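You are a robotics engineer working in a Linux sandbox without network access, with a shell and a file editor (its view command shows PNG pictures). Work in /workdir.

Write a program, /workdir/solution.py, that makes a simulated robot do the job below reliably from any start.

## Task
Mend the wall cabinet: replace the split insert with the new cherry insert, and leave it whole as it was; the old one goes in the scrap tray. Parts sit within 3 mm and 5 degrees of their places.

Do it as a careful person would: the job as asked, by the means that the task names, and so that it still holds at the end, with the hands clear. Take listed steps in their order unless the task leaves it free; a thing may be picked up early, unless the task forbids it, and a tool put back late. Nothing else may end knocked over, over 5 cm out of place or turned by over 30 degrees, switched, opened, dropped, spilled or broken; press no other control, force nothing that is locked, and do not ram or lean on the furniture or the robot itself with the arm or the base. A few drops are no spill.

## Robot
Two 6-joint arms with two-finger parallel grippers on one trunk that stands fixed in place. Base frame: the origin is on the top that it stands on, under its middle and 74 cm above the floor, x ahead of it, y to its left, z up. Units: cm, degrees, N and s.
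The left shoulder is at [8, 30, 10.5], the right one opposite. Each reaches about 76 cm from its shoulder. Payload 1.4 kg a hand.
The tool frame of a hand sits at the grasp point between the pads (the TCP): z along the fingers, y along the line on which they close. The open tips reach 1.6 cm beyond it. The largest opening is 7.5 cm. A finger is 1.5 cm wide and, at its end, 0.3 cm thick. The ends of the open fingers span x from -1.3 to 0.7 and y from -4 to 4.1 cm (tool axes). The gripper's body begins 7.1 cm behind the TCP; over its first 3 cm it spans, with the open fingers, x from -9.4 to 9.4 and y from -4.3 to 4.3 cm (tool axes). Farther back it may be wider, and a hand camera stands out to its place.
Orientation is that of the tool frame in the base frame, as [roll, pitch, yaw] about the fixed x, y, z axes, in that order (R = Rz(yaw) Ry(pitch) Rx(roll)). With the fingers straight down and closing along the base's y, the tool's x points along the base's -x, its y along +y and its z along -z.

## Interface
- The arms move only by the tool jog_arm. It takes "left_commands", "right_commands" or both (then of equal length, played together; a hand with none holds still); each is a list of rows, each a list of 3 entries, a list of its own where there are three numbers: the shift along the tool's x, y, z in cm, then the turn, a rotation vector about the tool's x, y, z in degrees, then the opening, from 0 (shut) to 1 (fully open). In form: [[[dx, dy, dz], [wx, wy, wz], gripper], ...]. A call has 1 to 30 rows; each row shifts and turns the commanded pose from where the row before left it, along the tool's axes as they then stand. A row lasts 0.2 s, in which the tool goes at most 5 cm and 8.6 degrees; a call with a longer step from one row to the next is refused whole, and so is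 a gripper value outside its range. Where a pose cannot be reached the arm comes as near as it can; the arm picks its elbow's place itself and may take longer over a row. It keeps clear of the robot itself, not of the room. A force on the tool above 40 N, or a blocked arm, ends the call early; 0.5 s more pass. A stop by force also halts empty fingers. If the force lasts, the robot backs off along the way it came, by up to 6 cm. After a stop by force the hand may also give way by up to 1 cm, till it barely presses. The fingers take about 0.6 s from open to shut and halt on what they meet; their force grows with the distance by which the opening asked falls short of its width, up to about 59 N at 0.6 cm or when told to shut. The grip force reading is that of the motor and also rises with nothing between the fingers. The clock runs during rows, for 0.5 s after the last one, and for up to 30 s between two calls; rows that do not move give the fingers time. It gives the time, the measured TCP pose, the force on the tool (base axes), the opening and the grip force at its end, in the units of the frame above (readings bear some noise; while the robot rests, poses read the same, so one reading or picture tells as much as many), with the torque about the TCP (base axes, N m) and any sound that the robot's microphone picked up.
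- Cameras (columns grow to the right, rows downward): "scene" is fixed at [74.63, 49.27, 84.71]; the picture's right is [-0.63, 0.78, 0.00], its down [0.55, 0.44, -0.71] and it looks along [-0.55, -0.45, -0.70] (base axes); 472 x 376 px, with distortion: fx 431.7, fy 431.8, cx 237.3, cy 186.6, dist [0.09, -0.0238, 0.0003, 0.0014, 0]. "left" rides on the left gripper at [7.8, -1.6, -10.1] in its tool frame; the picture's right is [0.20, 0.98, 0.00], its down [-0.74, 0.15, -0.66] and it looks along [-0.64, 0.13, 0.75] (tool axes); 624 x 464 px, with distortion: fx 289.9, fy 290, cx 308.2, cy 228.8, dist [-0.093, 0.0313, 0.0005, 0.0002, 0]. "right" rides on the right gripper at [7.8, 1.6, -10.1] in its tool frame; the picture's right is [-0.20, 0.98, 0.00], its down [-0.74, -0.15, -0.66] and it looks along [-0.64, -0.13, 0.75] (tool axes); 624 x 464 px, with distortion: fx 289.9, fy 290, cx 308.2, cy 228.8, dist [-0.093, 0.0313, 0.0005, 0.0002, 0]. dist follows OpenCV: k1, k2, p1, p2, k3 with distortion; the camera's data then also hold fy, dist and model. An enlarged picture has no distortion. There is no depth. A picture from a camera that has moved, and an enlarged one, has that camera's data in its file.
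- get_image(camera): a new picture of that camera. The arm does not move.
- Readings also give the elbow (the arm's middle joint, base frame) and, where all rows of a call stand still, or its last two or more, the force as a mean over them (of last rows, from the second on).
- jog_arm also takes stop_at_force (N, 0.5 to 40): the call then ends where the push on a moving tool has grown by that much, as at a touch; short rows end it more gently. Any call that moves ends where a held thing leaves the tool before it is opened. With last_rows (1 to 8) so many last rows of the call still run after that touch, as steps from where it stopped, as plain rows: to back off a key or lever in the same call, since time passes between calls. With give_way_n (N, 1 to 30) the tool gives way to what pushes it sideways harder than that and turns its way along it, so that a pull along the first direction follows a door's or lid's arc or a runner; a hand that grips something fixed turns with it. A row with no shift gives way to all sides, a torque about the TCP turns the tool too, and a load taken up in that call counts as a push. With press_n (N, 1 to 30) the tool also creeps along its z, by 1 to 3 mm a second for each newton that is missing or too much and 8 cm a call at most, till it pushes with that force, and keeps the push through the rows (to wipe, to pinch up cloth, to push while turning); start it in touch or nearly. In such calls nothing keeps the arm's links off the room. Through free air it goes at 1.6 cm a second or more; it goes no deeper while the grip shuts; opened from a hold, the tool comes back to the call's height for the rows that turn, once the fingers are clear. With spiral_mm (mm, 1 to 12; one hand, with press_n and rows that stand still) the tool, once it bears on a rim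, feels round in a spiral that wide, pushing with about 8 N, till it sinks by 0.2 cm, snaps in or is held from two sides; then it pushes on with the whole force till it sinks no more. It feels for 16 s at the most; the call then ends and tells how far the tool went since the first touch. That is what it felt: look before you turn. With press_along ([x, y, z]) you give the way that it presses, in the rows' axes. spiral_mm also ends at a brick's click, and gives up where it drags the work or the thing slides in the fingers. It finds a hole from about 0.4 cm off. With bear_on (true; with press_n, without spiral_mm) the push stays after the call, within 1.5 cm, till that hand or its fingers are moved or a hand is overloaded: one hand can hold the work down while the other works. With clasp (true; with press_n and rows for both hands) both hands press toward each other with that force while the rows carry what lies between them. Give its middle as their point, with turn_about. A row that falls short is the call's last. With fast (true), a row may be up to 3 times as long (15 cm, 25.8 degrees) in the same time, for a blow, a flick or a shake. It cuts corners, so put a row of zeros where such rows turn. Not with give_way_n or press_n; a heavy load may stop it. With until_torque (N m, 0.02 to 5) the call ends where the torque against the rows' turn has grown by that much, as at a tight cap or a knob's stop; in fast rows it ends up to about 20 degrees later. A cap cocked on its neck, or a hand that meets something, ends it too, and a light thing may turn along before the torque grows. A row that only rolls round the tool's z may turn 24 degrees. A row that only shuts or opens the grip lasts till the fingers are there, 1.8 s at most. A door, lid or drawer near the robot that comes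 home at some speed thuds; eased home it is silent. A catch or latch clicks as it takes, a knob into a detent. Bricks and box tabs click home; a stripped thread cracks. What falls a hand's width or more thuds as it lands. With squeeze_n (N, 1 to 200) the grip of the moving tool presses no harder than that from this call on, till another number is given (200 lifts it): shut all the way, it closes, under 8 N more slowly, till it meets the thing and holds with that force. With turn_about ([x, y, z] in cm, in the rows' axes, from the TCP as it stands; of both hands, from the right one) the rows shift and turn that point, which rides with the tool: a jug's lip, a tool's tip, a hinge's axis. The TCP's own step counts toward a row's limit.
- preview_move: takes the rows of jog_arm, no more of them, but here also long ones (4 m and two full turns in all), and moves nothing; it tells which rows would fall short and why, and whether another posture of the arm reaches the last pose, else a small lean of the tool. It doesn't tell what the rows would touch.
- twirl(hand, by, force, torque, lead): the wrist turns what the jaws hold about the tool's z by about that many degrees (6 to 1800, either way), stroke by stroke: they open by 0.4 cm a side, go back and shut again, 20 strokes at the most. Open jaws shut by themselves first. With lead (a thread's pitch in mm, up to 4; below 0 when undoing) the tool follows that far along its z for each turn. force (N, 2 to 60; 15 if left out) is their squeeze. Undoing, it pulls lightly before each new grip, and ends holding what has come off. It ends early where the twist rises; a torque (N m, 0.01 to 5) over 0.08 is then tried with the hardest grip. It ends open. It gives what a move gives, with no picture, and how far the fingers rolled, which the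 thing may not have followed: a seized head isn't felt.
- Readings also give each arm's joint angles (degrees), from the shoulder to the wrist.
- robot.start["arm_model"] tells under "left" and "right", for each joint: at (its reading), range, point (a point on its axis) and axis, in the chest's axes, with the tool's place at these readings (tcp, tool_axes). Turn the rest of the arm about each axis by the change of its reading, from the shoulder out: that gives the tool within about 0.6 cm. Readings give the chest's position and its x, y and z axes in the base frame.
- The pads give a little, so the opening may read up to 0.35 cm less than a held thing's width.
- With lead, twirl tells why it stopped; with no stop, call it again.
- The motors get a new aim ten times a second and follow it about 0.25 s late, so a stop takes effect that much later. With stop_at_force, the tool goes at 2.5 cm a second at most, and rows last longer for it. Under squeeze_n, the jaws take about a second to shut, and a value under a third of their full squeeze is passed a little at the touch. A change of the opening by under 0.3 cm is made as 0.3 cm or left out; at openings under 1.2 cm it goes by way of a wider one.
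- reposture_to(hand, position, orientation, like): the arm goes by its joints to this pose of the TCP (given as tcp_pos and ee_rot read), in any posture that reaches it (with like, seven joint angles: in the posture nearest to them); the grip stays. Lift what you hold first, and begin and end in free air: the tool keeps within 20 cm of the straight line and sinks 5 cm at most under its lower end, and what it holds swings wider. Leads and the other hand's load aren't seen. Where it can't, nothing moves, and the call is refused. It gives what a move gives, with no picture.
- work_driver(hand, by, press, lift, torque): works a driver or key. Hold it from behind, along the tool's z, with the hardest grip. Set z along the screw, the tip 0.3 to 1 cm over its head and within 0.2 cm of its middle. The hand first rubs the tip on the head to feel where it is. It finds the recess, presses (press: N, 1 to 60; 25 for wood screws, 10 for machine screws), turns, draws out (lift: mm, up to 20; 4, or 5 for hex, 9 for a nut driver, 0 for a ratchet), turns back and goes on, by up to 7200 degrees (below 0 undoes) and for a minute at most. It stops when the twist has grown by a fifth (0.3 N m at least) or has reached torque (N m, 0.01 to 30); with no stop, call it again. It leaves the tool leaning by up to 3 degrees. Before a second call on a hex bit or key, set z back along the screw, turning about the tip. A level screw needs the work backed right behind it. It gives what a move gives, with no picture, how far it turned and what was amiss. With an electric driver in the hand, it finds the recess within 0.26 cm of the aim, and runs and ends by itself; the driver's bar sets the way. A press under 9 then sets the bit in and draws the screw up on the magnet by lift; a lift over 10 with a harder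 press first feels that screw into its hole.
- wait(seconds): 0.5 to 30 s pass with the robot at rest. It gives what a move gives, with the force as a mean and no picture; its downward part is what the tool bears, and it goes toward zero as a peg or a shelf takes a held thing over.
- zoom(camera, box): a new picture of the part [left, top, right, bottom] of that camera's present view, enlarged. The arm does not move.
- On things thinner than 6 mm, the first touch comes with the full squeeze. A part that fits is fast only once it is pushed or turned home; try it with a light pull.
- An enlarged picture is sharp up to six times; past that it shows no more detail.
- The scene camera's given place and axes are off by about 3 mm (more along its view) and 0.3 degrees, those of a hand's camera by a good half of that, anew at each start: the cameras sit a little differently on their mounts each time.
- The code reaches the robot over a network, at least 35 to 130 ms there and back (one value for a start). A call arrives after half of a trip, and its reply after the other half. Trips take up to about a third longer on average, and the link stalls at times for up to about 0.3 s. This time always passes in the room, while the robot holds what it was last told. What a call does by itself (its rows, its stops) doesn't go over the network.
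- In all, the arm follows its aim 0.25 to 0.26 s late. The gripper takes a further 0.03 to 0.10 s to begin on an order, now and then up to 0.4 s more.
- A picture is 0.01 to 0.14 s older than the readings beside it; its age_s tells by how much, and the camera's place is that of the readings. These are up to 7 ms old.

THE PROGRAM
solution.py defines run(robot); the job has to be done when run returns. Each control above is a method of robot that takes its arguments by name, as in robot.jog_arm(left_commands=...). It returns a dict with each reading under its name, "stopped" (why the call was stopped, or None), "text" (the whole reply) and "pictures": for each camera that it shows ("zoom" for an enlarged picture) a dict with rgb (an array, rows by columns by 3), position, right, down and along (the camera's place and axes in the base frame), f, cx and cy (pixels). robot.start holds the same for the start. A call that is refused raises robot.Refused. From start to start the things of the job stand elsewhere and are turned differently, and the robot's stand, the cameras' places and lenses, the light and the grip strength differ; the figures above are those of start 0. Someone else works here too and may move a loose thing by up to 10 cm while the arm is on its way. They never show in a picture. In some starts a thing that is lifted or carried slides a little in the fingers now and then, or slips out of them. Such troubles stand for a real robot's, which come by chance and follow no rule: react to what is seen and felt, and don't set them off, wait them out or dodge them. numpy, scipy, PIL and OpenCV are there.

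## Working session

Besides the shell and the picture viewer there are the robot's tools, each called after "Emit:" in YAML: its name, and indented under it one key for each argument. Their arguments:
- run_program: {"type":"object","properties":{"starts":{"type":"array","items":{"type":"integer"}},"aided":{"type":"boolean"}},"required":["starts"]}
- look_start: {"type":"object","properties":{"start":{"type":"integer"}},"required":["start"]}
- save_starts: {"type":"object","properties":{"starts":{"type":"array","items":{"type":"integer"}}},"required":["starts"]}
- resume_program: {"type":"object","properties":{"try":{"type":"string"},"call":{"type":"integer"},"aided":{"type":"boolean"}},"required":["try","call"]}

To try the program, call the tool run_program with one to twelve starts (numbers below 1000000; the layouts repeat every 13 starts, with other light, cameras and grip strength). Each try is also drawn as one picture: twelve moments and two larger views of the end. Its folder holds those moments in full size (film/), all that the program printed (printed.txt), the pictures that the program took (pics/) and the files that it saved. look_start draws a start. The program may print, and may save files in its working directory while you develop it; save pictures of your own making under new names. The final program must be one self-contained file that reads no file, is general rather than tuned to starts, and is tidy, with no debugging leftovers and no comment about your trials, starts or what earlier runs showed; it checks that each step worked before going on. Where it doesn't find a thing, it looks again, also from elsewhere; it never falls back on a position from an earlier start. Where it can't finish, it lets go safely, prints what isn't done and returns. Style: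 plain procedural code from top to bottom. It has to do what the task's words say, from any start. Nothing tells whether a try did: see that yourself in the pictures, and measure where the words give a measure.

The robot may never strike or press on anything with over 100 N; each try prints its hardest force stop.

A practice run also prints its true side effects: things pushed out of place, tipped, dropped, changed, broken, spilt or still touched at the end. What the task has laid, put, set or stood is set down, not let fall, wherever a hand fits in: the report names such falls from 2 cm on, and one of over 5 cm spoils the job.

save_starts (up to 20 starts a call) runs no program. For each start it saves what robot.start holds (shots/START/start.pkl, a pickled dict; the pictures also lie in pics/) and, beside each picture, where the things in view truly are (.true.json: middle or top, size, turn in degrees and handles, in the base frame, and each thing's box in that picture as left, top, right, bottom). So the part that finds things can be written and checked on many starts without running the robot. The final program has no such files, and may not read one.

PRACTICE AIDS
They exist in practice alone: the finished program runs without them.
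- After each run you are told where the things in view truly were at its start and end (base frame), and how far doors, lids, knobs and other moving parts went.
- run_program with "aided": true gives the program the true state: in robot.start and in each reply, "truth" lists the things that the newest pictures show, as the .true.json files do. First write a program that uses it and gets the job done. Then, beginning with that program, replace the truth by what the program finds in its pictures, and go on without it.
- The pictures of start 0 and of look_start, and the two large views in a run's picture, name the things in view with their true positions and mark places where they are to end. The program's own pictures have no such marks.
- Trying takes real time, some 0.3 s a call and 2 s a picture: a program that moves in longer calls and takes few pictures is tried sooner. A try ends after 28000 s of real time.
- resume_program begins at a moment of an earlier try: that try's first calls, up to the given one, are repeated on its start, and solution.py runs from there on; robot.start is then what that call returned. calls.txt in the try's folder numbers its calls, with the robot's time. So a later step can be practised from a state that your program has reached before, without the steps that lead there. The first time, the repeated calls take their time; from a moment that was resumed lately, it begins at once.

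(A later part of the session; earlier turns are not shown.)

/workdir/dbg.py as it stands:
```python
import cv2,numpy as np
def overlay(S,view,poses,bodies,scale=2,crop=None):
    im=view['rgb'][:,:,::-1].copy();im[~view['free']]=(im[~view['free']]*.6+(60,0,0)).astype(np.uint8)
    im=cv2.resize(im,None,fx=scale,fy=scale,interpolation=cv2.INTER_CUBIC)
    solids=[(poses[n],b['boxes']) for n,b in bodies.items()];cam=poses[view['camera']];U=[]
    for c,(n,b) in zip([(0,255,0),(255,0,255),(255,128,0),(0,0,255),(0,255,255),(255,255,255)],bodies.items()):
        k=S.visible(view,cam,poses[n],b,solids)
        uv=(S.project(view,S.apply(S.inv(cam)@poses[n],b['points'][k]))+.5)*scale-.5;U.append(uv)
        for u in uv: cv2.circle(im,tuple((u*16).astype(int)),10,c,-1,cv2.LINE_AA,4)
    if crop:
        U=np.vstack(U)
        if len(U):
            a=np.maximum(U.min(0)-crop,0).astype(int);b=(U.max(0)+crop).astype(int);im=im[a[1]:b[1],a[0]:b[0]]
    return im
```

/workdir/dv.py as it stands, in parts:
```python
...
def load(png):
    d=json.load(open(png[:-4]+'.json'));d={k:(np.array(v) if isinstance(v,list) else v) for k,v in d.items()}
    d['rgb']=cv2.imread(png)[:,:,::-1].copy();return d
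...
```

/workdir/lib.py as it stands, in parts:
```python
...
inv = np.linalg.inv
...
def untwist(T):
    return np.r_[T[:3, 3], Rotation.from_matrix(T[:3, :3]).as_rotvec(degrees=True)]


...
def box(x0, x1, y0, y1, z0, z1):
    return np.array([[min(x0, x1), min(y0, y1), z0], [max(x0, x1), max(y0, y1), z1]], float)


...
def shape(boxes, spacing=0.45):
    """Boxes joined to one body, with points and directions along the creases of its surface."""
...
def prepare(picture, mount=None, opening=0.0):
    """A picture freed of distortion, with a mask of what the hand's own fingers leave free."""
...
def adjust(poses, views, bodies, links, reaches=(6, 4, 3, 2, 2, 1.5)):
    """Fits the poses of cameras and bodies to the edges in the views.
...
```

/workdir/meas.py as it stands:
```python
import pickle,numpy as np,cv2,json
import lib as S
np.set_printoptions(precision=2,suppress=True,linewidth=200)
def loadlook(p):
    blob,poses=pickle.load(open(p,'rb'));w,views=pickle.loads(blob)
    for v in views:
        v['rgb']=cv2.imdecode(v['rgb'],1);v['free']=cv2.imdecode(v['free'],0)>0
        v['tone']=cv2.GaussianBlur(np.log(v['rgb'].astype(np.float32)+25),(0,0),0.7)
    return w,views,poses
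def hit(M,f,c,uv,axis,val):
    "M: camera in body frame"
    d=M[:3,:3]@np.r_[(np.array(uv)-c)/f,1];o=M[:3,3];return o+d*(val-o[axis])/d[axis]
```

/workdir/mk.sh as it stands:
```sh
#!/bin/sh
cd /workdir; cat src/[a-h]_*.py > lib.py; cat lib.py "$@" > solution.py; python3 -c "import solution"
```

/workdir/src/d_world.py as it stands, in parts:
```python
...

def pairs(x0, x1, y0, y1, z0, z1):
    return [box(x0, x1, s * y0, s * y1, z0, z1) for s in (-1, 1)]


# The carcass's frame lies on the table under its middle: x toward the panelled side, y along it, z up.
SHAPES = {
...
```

View /workdir/v/m.png

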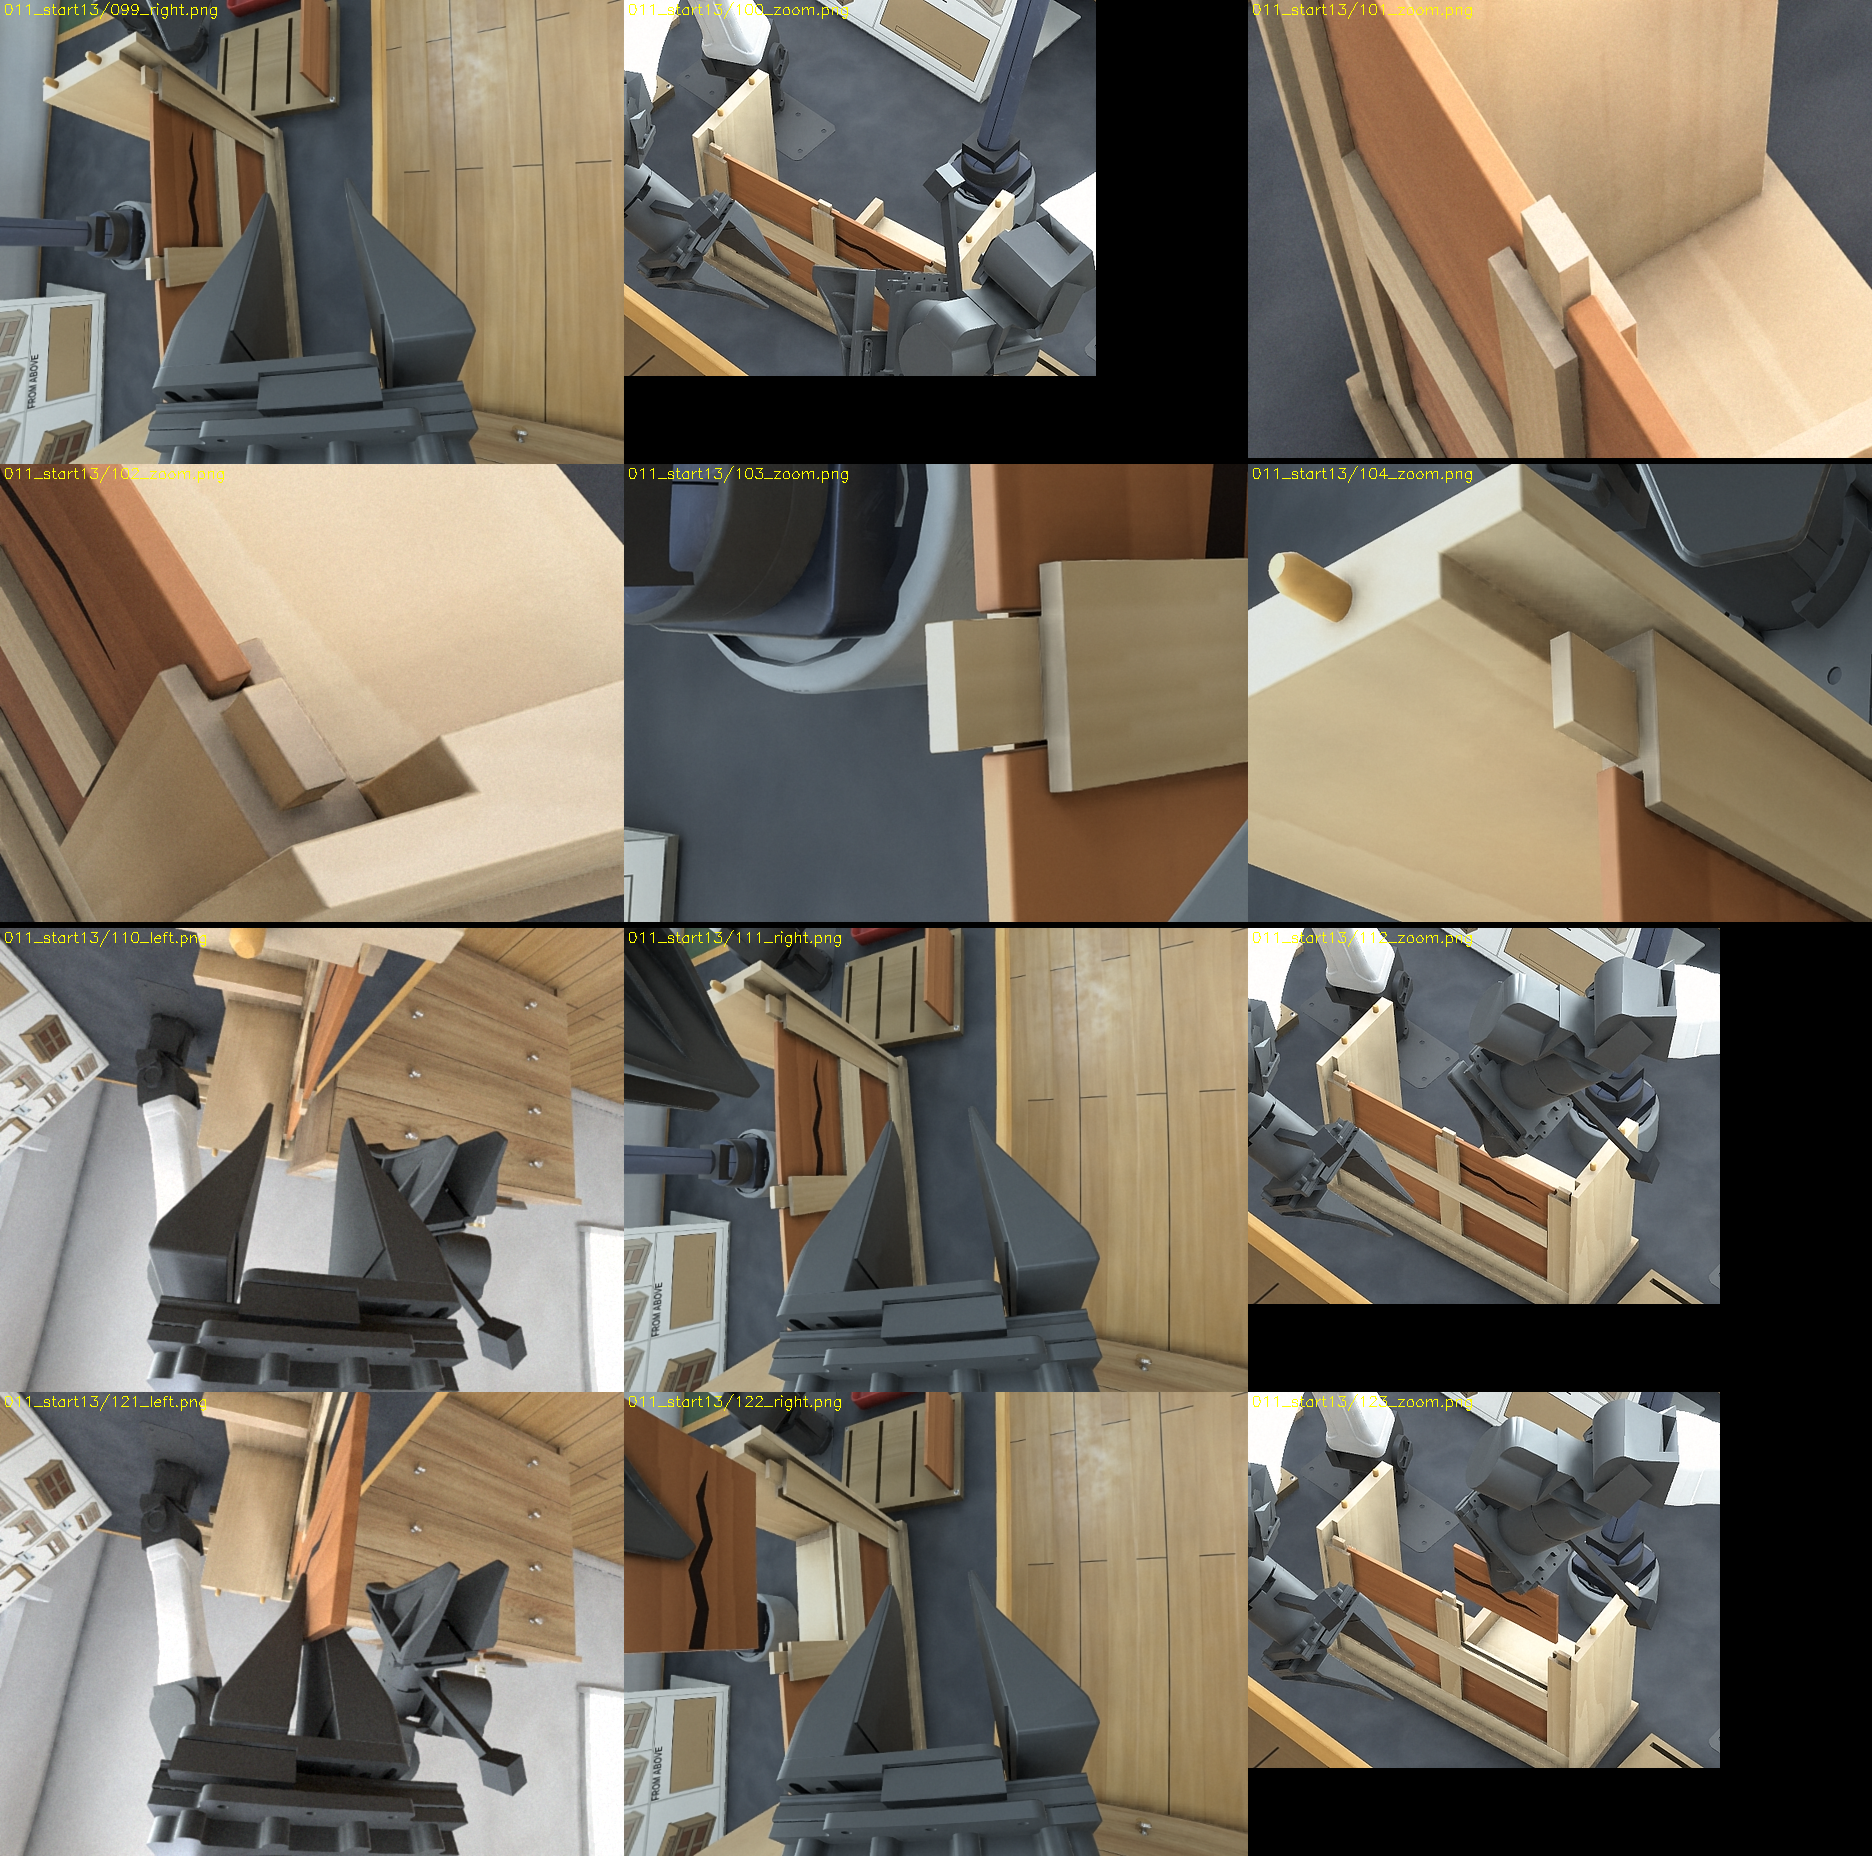

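View /workdir/v/n.png

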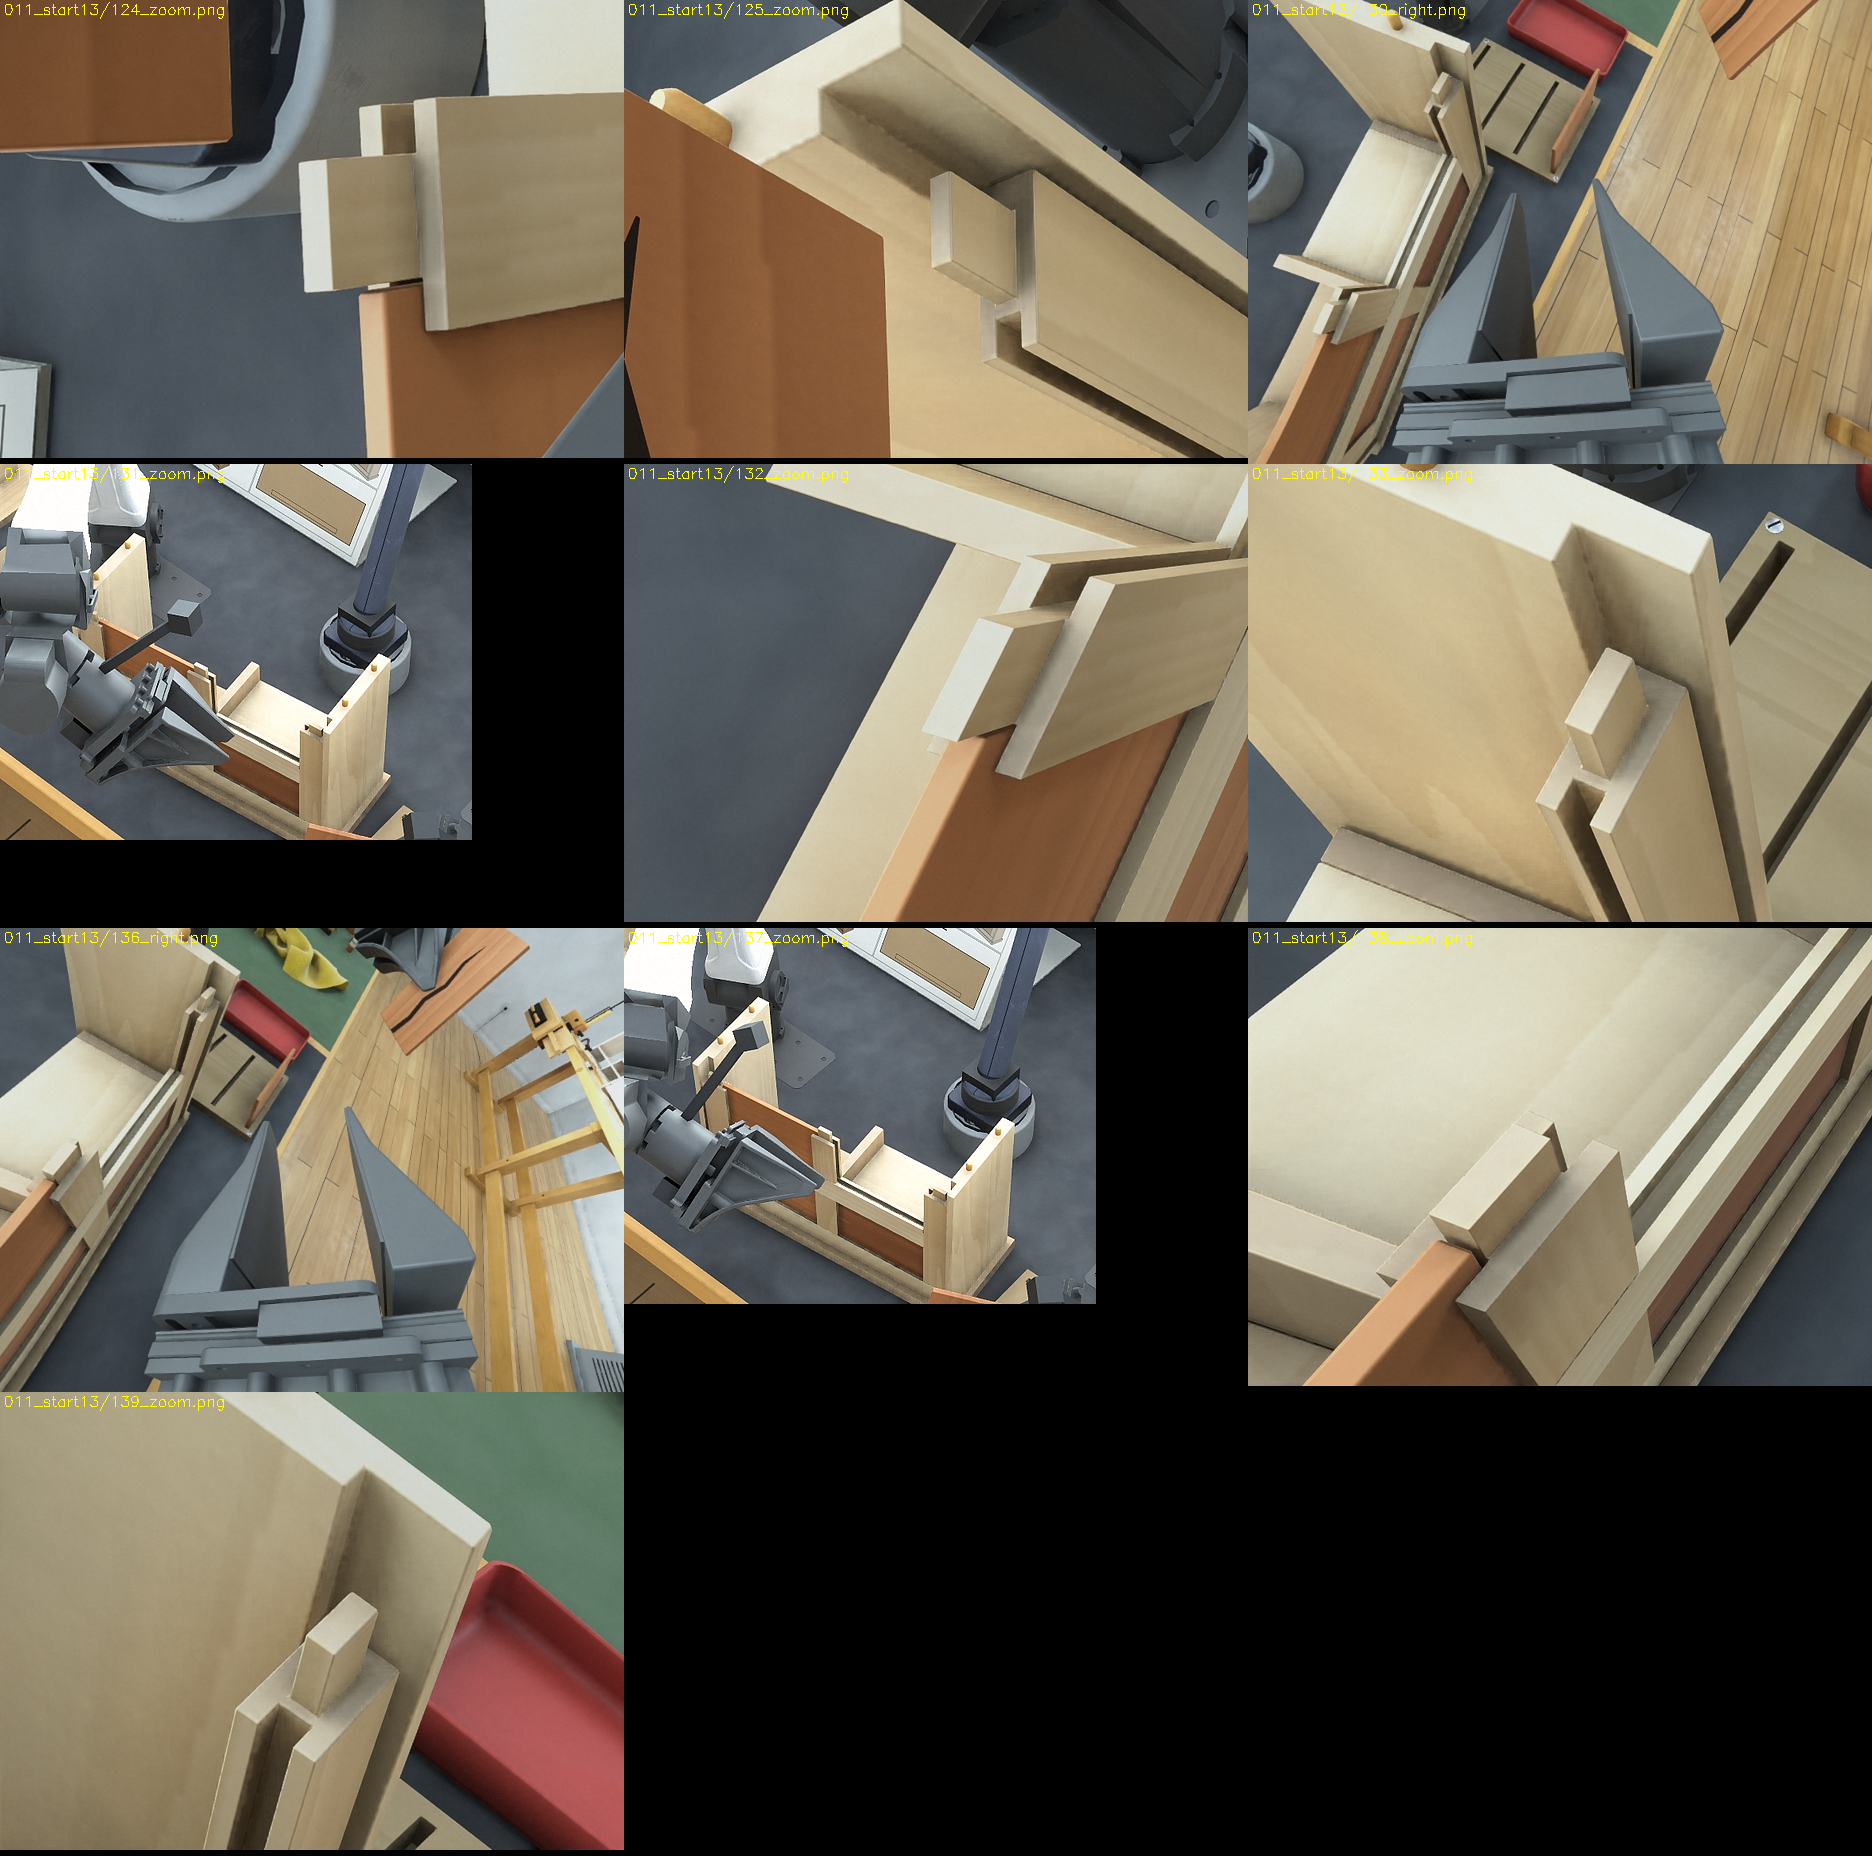

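```bash
cd /workdir; python3 - <<'E'
p='src/d_world.py';s=open(p).read()
a=s.index('# The carcass\'s frame');b=s.index('SEATS =')
s=s[:a]+'''def grooved(y0, y1, z0, z1, y2, y3, z2, z3):
    """A member of the frame: two cheeks, and between them a core that is smaller by the grooves."""
    return [box(4, 4.32, y0, y1, z0, z1), box(4.88, 5.2, y0, y1, z0, z1), box(4.32, 4.88, y2, y3, z2, z3)]


def mirrored(*boxes):
    return [box(*b[:, 0], *(s * b[:, 1]), *b[:, 2]) for b in boxes for s in (-1, 1)]


# The carcass's frame lies on the table under its middle: x toward the panelled side, y along it, z up.
SHAPES = {
    "carcass": shape([
        box(-6, 6, -16, 16, 0, 1.2),
        *mirrored(box(-5.4, 3.9, 14.2, 15.4, 1.2, 20.5), box(3.9, 5.6, 14.8, 15.4, 1.2, 20.5),
                  box(1.65, 2.15, 14.55, 15.05, 20.5, 21.25), box(-3.55, -3.05, 14.55, 15.05, 20.5, 21.25),
                  *grooved(11.8, 14.6, 3.7, 18.1, 12.4, 14.6, 3.7, 18.1), box(4.4, 4.8, 12.5, 13.9, 18.1, 19.2)),
        *grooved(-1.3, 1.3, 3.7, 18.1, -0.7, 0.7, 3.7, 18.1), box(4.4, 4.8, -0.7, 0.7, 18.1, 19.2),
        *grooved(-11.8, 11.8, 9.5, 12.3, -12.4, 12.4, 3.7, 11.7), box(4, 5.2, -14.6, 14.6, 1.2, 3.7)]),
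    "board": shape([box(-6, 6, -16, 16, 0, 1.2), box(4, 5.2, -11, 11, 1.2, 3.8)]),
    "rail": shape([box(-0.6, 0.6, -14.6, 14.6, 0, 3)]),
    "insert": shape([box(-0.2, 0.2, -5.75, 5.75, 0, 6.9)]),
}
'''+s[b:]
a=s.index('def pairs');b=s.index('def grooved');s=s[:a]+s[b:]
open(p,'w').write(s)
E
./mk.sh; cat >> meas.py <<'E'
def zoomview(path,camera,like=None):
    j=json.load(open(path[:-4]+'.json'));j['rgb']=cv2.imread(path)[:,:,::-1].copy()
    v=S.prepare(j);v['camera']=camera;return v
def grid(ims,cols):
    h=max(i.shape[0] for i in ims);w=max(i.shape[1] for i in ims);out=np.zeros((h*((len(ims)+cols-1)//cols),w*cols,3),np.uint8)
    for k,i in enumerate(ims): out[k//cols*h:k//cols*h+i.shape[0],k%cols*w:k%cols*w+i.shape[1]]=i
    return out
E
python3 - <<'E'
from meas import *
import dbg
R='runs/011_start13/';ims=[]
for lk,cam,zs in ((12,'left',(101,102)),(14,'right',(124,125)),(15,'right',(132,133)),(16,'right',(138,139))):
    w,views,poses=loadlook(R+'look%03d.pkl'%lk)
    views=[v for v in views if v['camera']==cam];Z=[zoomview(R+'pics/%03d_zoom.png'%z,cam) for z in zs]
    for z in Z: z['wide']=3
    bodies={n:S.SHAPES[w['things'][n]['kind']] for n in ('carcass','sound')}
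    P={n:poses[n] for n in (cam,'carcass','sound')}
    P,_,sup=S.adjust(P,views+Z,bodies,[(None,'carcass',P['carcass'],[.001]*6),(None,'sound',P['sound'],[.05]*3+[.5]*3),(None,cam,P[cam],[.3]*3+[1]*3)])
    print(sup,S.untwist(S.inv(poses[cam])@P[cam]))
    ims+=[dbg.overlay(S,z,P,bodies,1) for z in Z]
cv2.imwrite('v/m.png',grid(ims,3))
E
```

```text
{(0, 'carcass'): (np.float64(938.2542442030121), np.float64(0.7046487026121618)), (0, 'sound'): (np.float64(27.795635441781492), np.float64(0.9003093040331421)), (1, 'carcass'): (np.float64(443.7), np.float64(0.8800899664080947)), (1, 'sound'): (np.float64(40.5), np.float64(0.906061857906458)), (2, 'carcass'): (np.float64(310.73888045404453), np.float64(0.5499603022419045)), (2, 'sound'): (0, 0.0)} [ 0.06 -0.02 -0.01 -0.03 -0.16  0.07]
{(0, 'carcass'): (np.float64(683.5171188588201), np.float64(0.5994490464537184)), (0, 'sound'): (np.float64(29.762656096738546), np.float64(0.958502818486744)), (1, 'carcass'): (np.float64(57.3), np.float64(0.9600034527816375)), (1, 'sound'): (np.float64(18.0), np.float64(0.9572519112339671)), (2, 'carcass'): (np.float64(221.10000000000002), np.float64(0.546673265295091)), (2, 'sound'): (0, 0.0)} [-0.02 -0.1   0.01 -0.14  0.01 -0.25]
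{(0, 'carcass'): (np.float64(917.5107452646519), np.float64(0.7281565315457998)), (0, 'sound'): (np.float64(39.0), np.float64(0.8082383816548507)), (1, 'carcass'): (np.float64(218.39999999999998), np.float64(0.8795554224150796)), (1, 'sound'): (np.float64(18.0), np.float64(0.6086463130478222)), (2, 'carcass'): (np.float64(245.1), np.float64(0.6622839758761787)), (2, 'sound'): (0, 0.0)} [-0.05  0.05  0.02  0.21  0.09 -0.01]
{(0, 'carcass'): (np.float64(914.7620230442404), np.float64(0.6812010084340312)), (0, 'sound'): (np.float64(17.160806908805302), np.float64(0.8386878142549536)), (1, 'carcass'): (np.float64(474.48156065693047), np.float64(0.8472015741575469)), (1, 'sound'): (np.float64(16.5), np.float64(0.8801883726738702)), (2, 'carcass'): (np.float64(166.5), np.float64(0.6646642867564242)), (2, 'sound'): (0, 0.0)} [ 0.1  -0.08 -0.01 -0.1  -0.26 -0.23]
```

View /workdir/v/m.png

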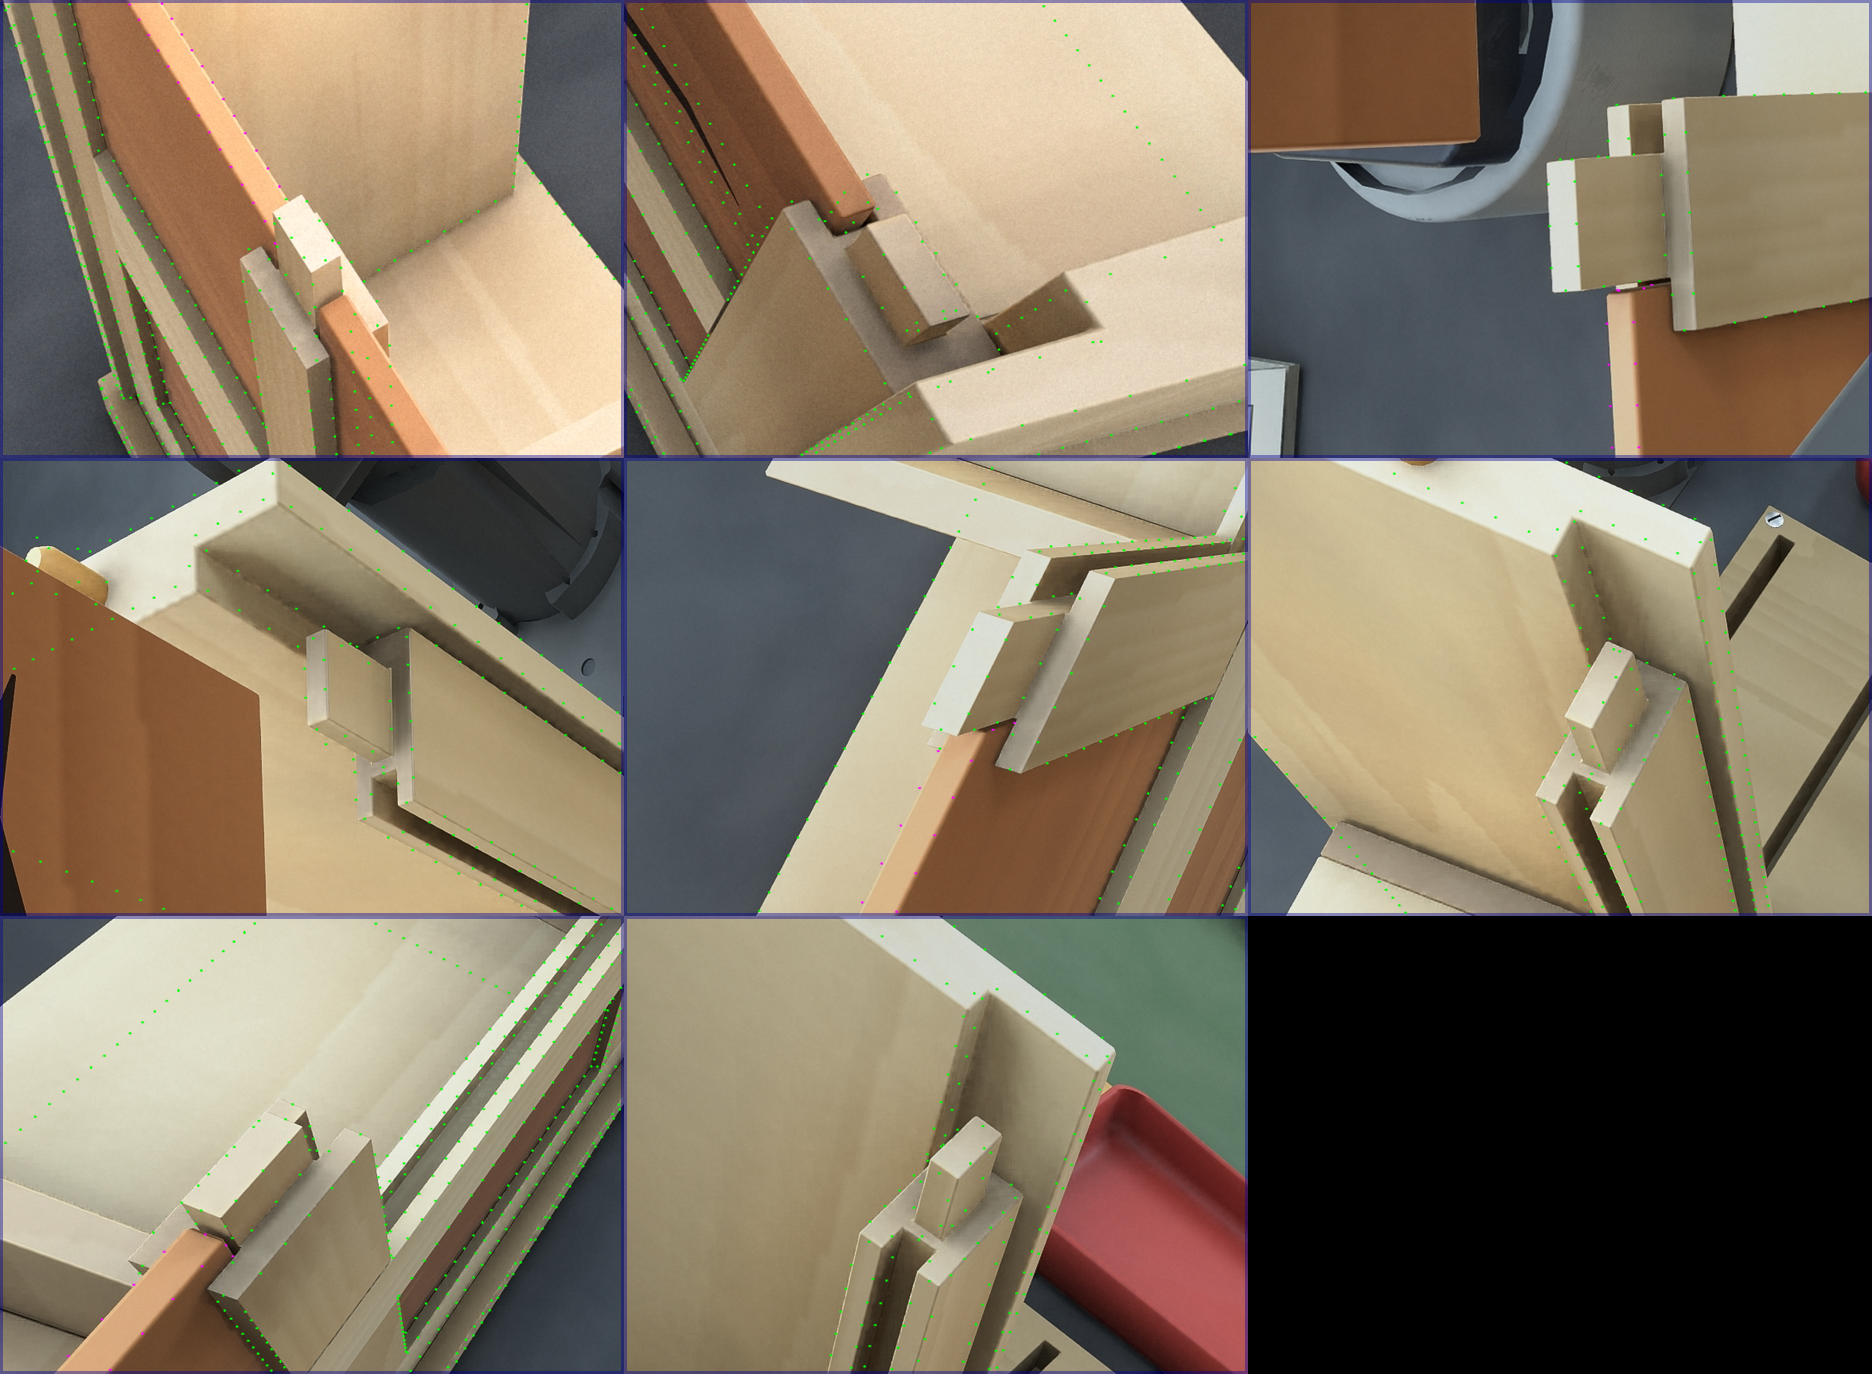

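```bash
cd /workdir; python3 - <<'E'
from meas import *
w,views,poses=loadlook('runs/011_start13/look016.pkl')
for t in w['truth']: print({k:v for k,v in t.items() if k not in('boxes','box')})
w,views,poses=loadlook('runs/011_start13/look015.pkl')
v=views[0];M=S.inv(poses['carcass'])@poses['right']
import dbg
im=dbg.overlay(S,v,poses,{'carcass':S.SHAPES['carcass']},3)[:1100,:1100];cv2.imwrite('v/m.png',im)
E
```

```text
{'name': 'wall cabinet carcass', 'centre': [18.6, -3.0, 10.7], 'size': [32.0, 12.0, 21.3], 'yaw': 97.0, 'tilt': 0, 'foot_top_z': [0.0, 21.3]}
{'name': 'long rail', 'centre': [23.2, -2.4, 2.2], 'size': [29.2, 1.2, 3.0], 'yaw': 97.0, 'tilt': 0, 'foot_top_z': [0.7, 3.7]}
{'name': 'long rail', 'centre': [18.4, -51.1, 2.7], 'size': [29.2, 1.2, 3.0], 'yaw': 1.0, 'tilt': 180, 'foot_top_z': [1.2, 4.2]}
{'name': 'tenoned rail', 'centre': [23.2, -2.4, 10.9], 'size': [24.7, 1.2, 2.8], 'yaw': 97.0, 'tilt': 0, 'foot_top_z': [9.4, 12.4]}
{'name': 'long stile', 'centre': [24.8, -15.5, 10.9], 'size': [2.8, 1.2, 16.6], 'yaw': -80.0, 'tilt': 0, 'foot_top_z': [2.6, 19.2]}
{'name': 'short muntin', 'centre': [23.2, -2.4, 6.6], 'size': [2.6, 1.2, 8.0], 'yaw': 97.0, 'tilt': 0, 'foot_top_z': [2.6, 10.6]}
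{'name': 'long stile', 'centre': [21.6, 10.7, 10.9], 'size': [2.8, 1.2, 16.6], 'yaw': 95.0, 'tilt': 0, 'foot_top_z': [2.6, 19.2]}
{'name': 'short muntin', 'centre': [23.1, -2.5, 15.2], 'size': [2.6, 1.2, 8.0], 'yaw': 97.0, 'tilt': 0, 'foot_top_z': [11.2, 19.2]}
{'name': 'cherry insert', 'centre': [23.9, -8.9, 6.5], 'size': [11.5, 0.4, 6.9], 'yaw': 97.0, 'tilt': 0, 'foot_top_z': [3.1, 10.0]}
{'name': 'cherry insert', 'centre': [22.3, 4.1, 6.5], 'size': [11.5, 0.4, 6.9], 'yaw': 97.0, 'tilt': 0, 'foot_top_z': [3.1, 10.0]}
{'name': 'cherry insert', 'centre': [24.0, -8.9, 15.1], 'size': [11.5, 0.4, 6.9], 'yaw': 97.0, 'tilt': 0, 'foot_top_z': [11.6, 18.6]}
{'name': 'cherry insert', 'centre': [28.6, 22.1, 3.7], 'size': [11.5, 0.4, 6.9], 'yaw': 90.0, 'tilt': 8, 'foot_top_z': [0.3, 7.2]}
{'name': 'shelf unit', 'centre': [17.2, 3.6, 5.8], 'size': [14.4, 8.0, 9.6], 'yaw': 97.0, 'tilt': 0, 'foot_top_z': [1.0, 10.6]}
{'name': 'cabinet top board', 'centre': [18.1, -52.1, 1.9], 'size': [32.0, 12.0, 3.8], 'yaw': 0.0, 'tilt': 0, 'foot_top_z': [0.0, 3.8]}
{'name': 'split insert', 'centre': [35.3, 24.6, 25.2], 'size': [11.5, 0.4, 6.9], 'yaw': 78.0, 'tilt': 100, 'foot_top_z': [19.0, 31.5]}
{'name': 'scrap tray', 'top': [21.7, 36.5, 0.4], 'size': [8.9, 14.4], 'yaw': 90.0}
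```

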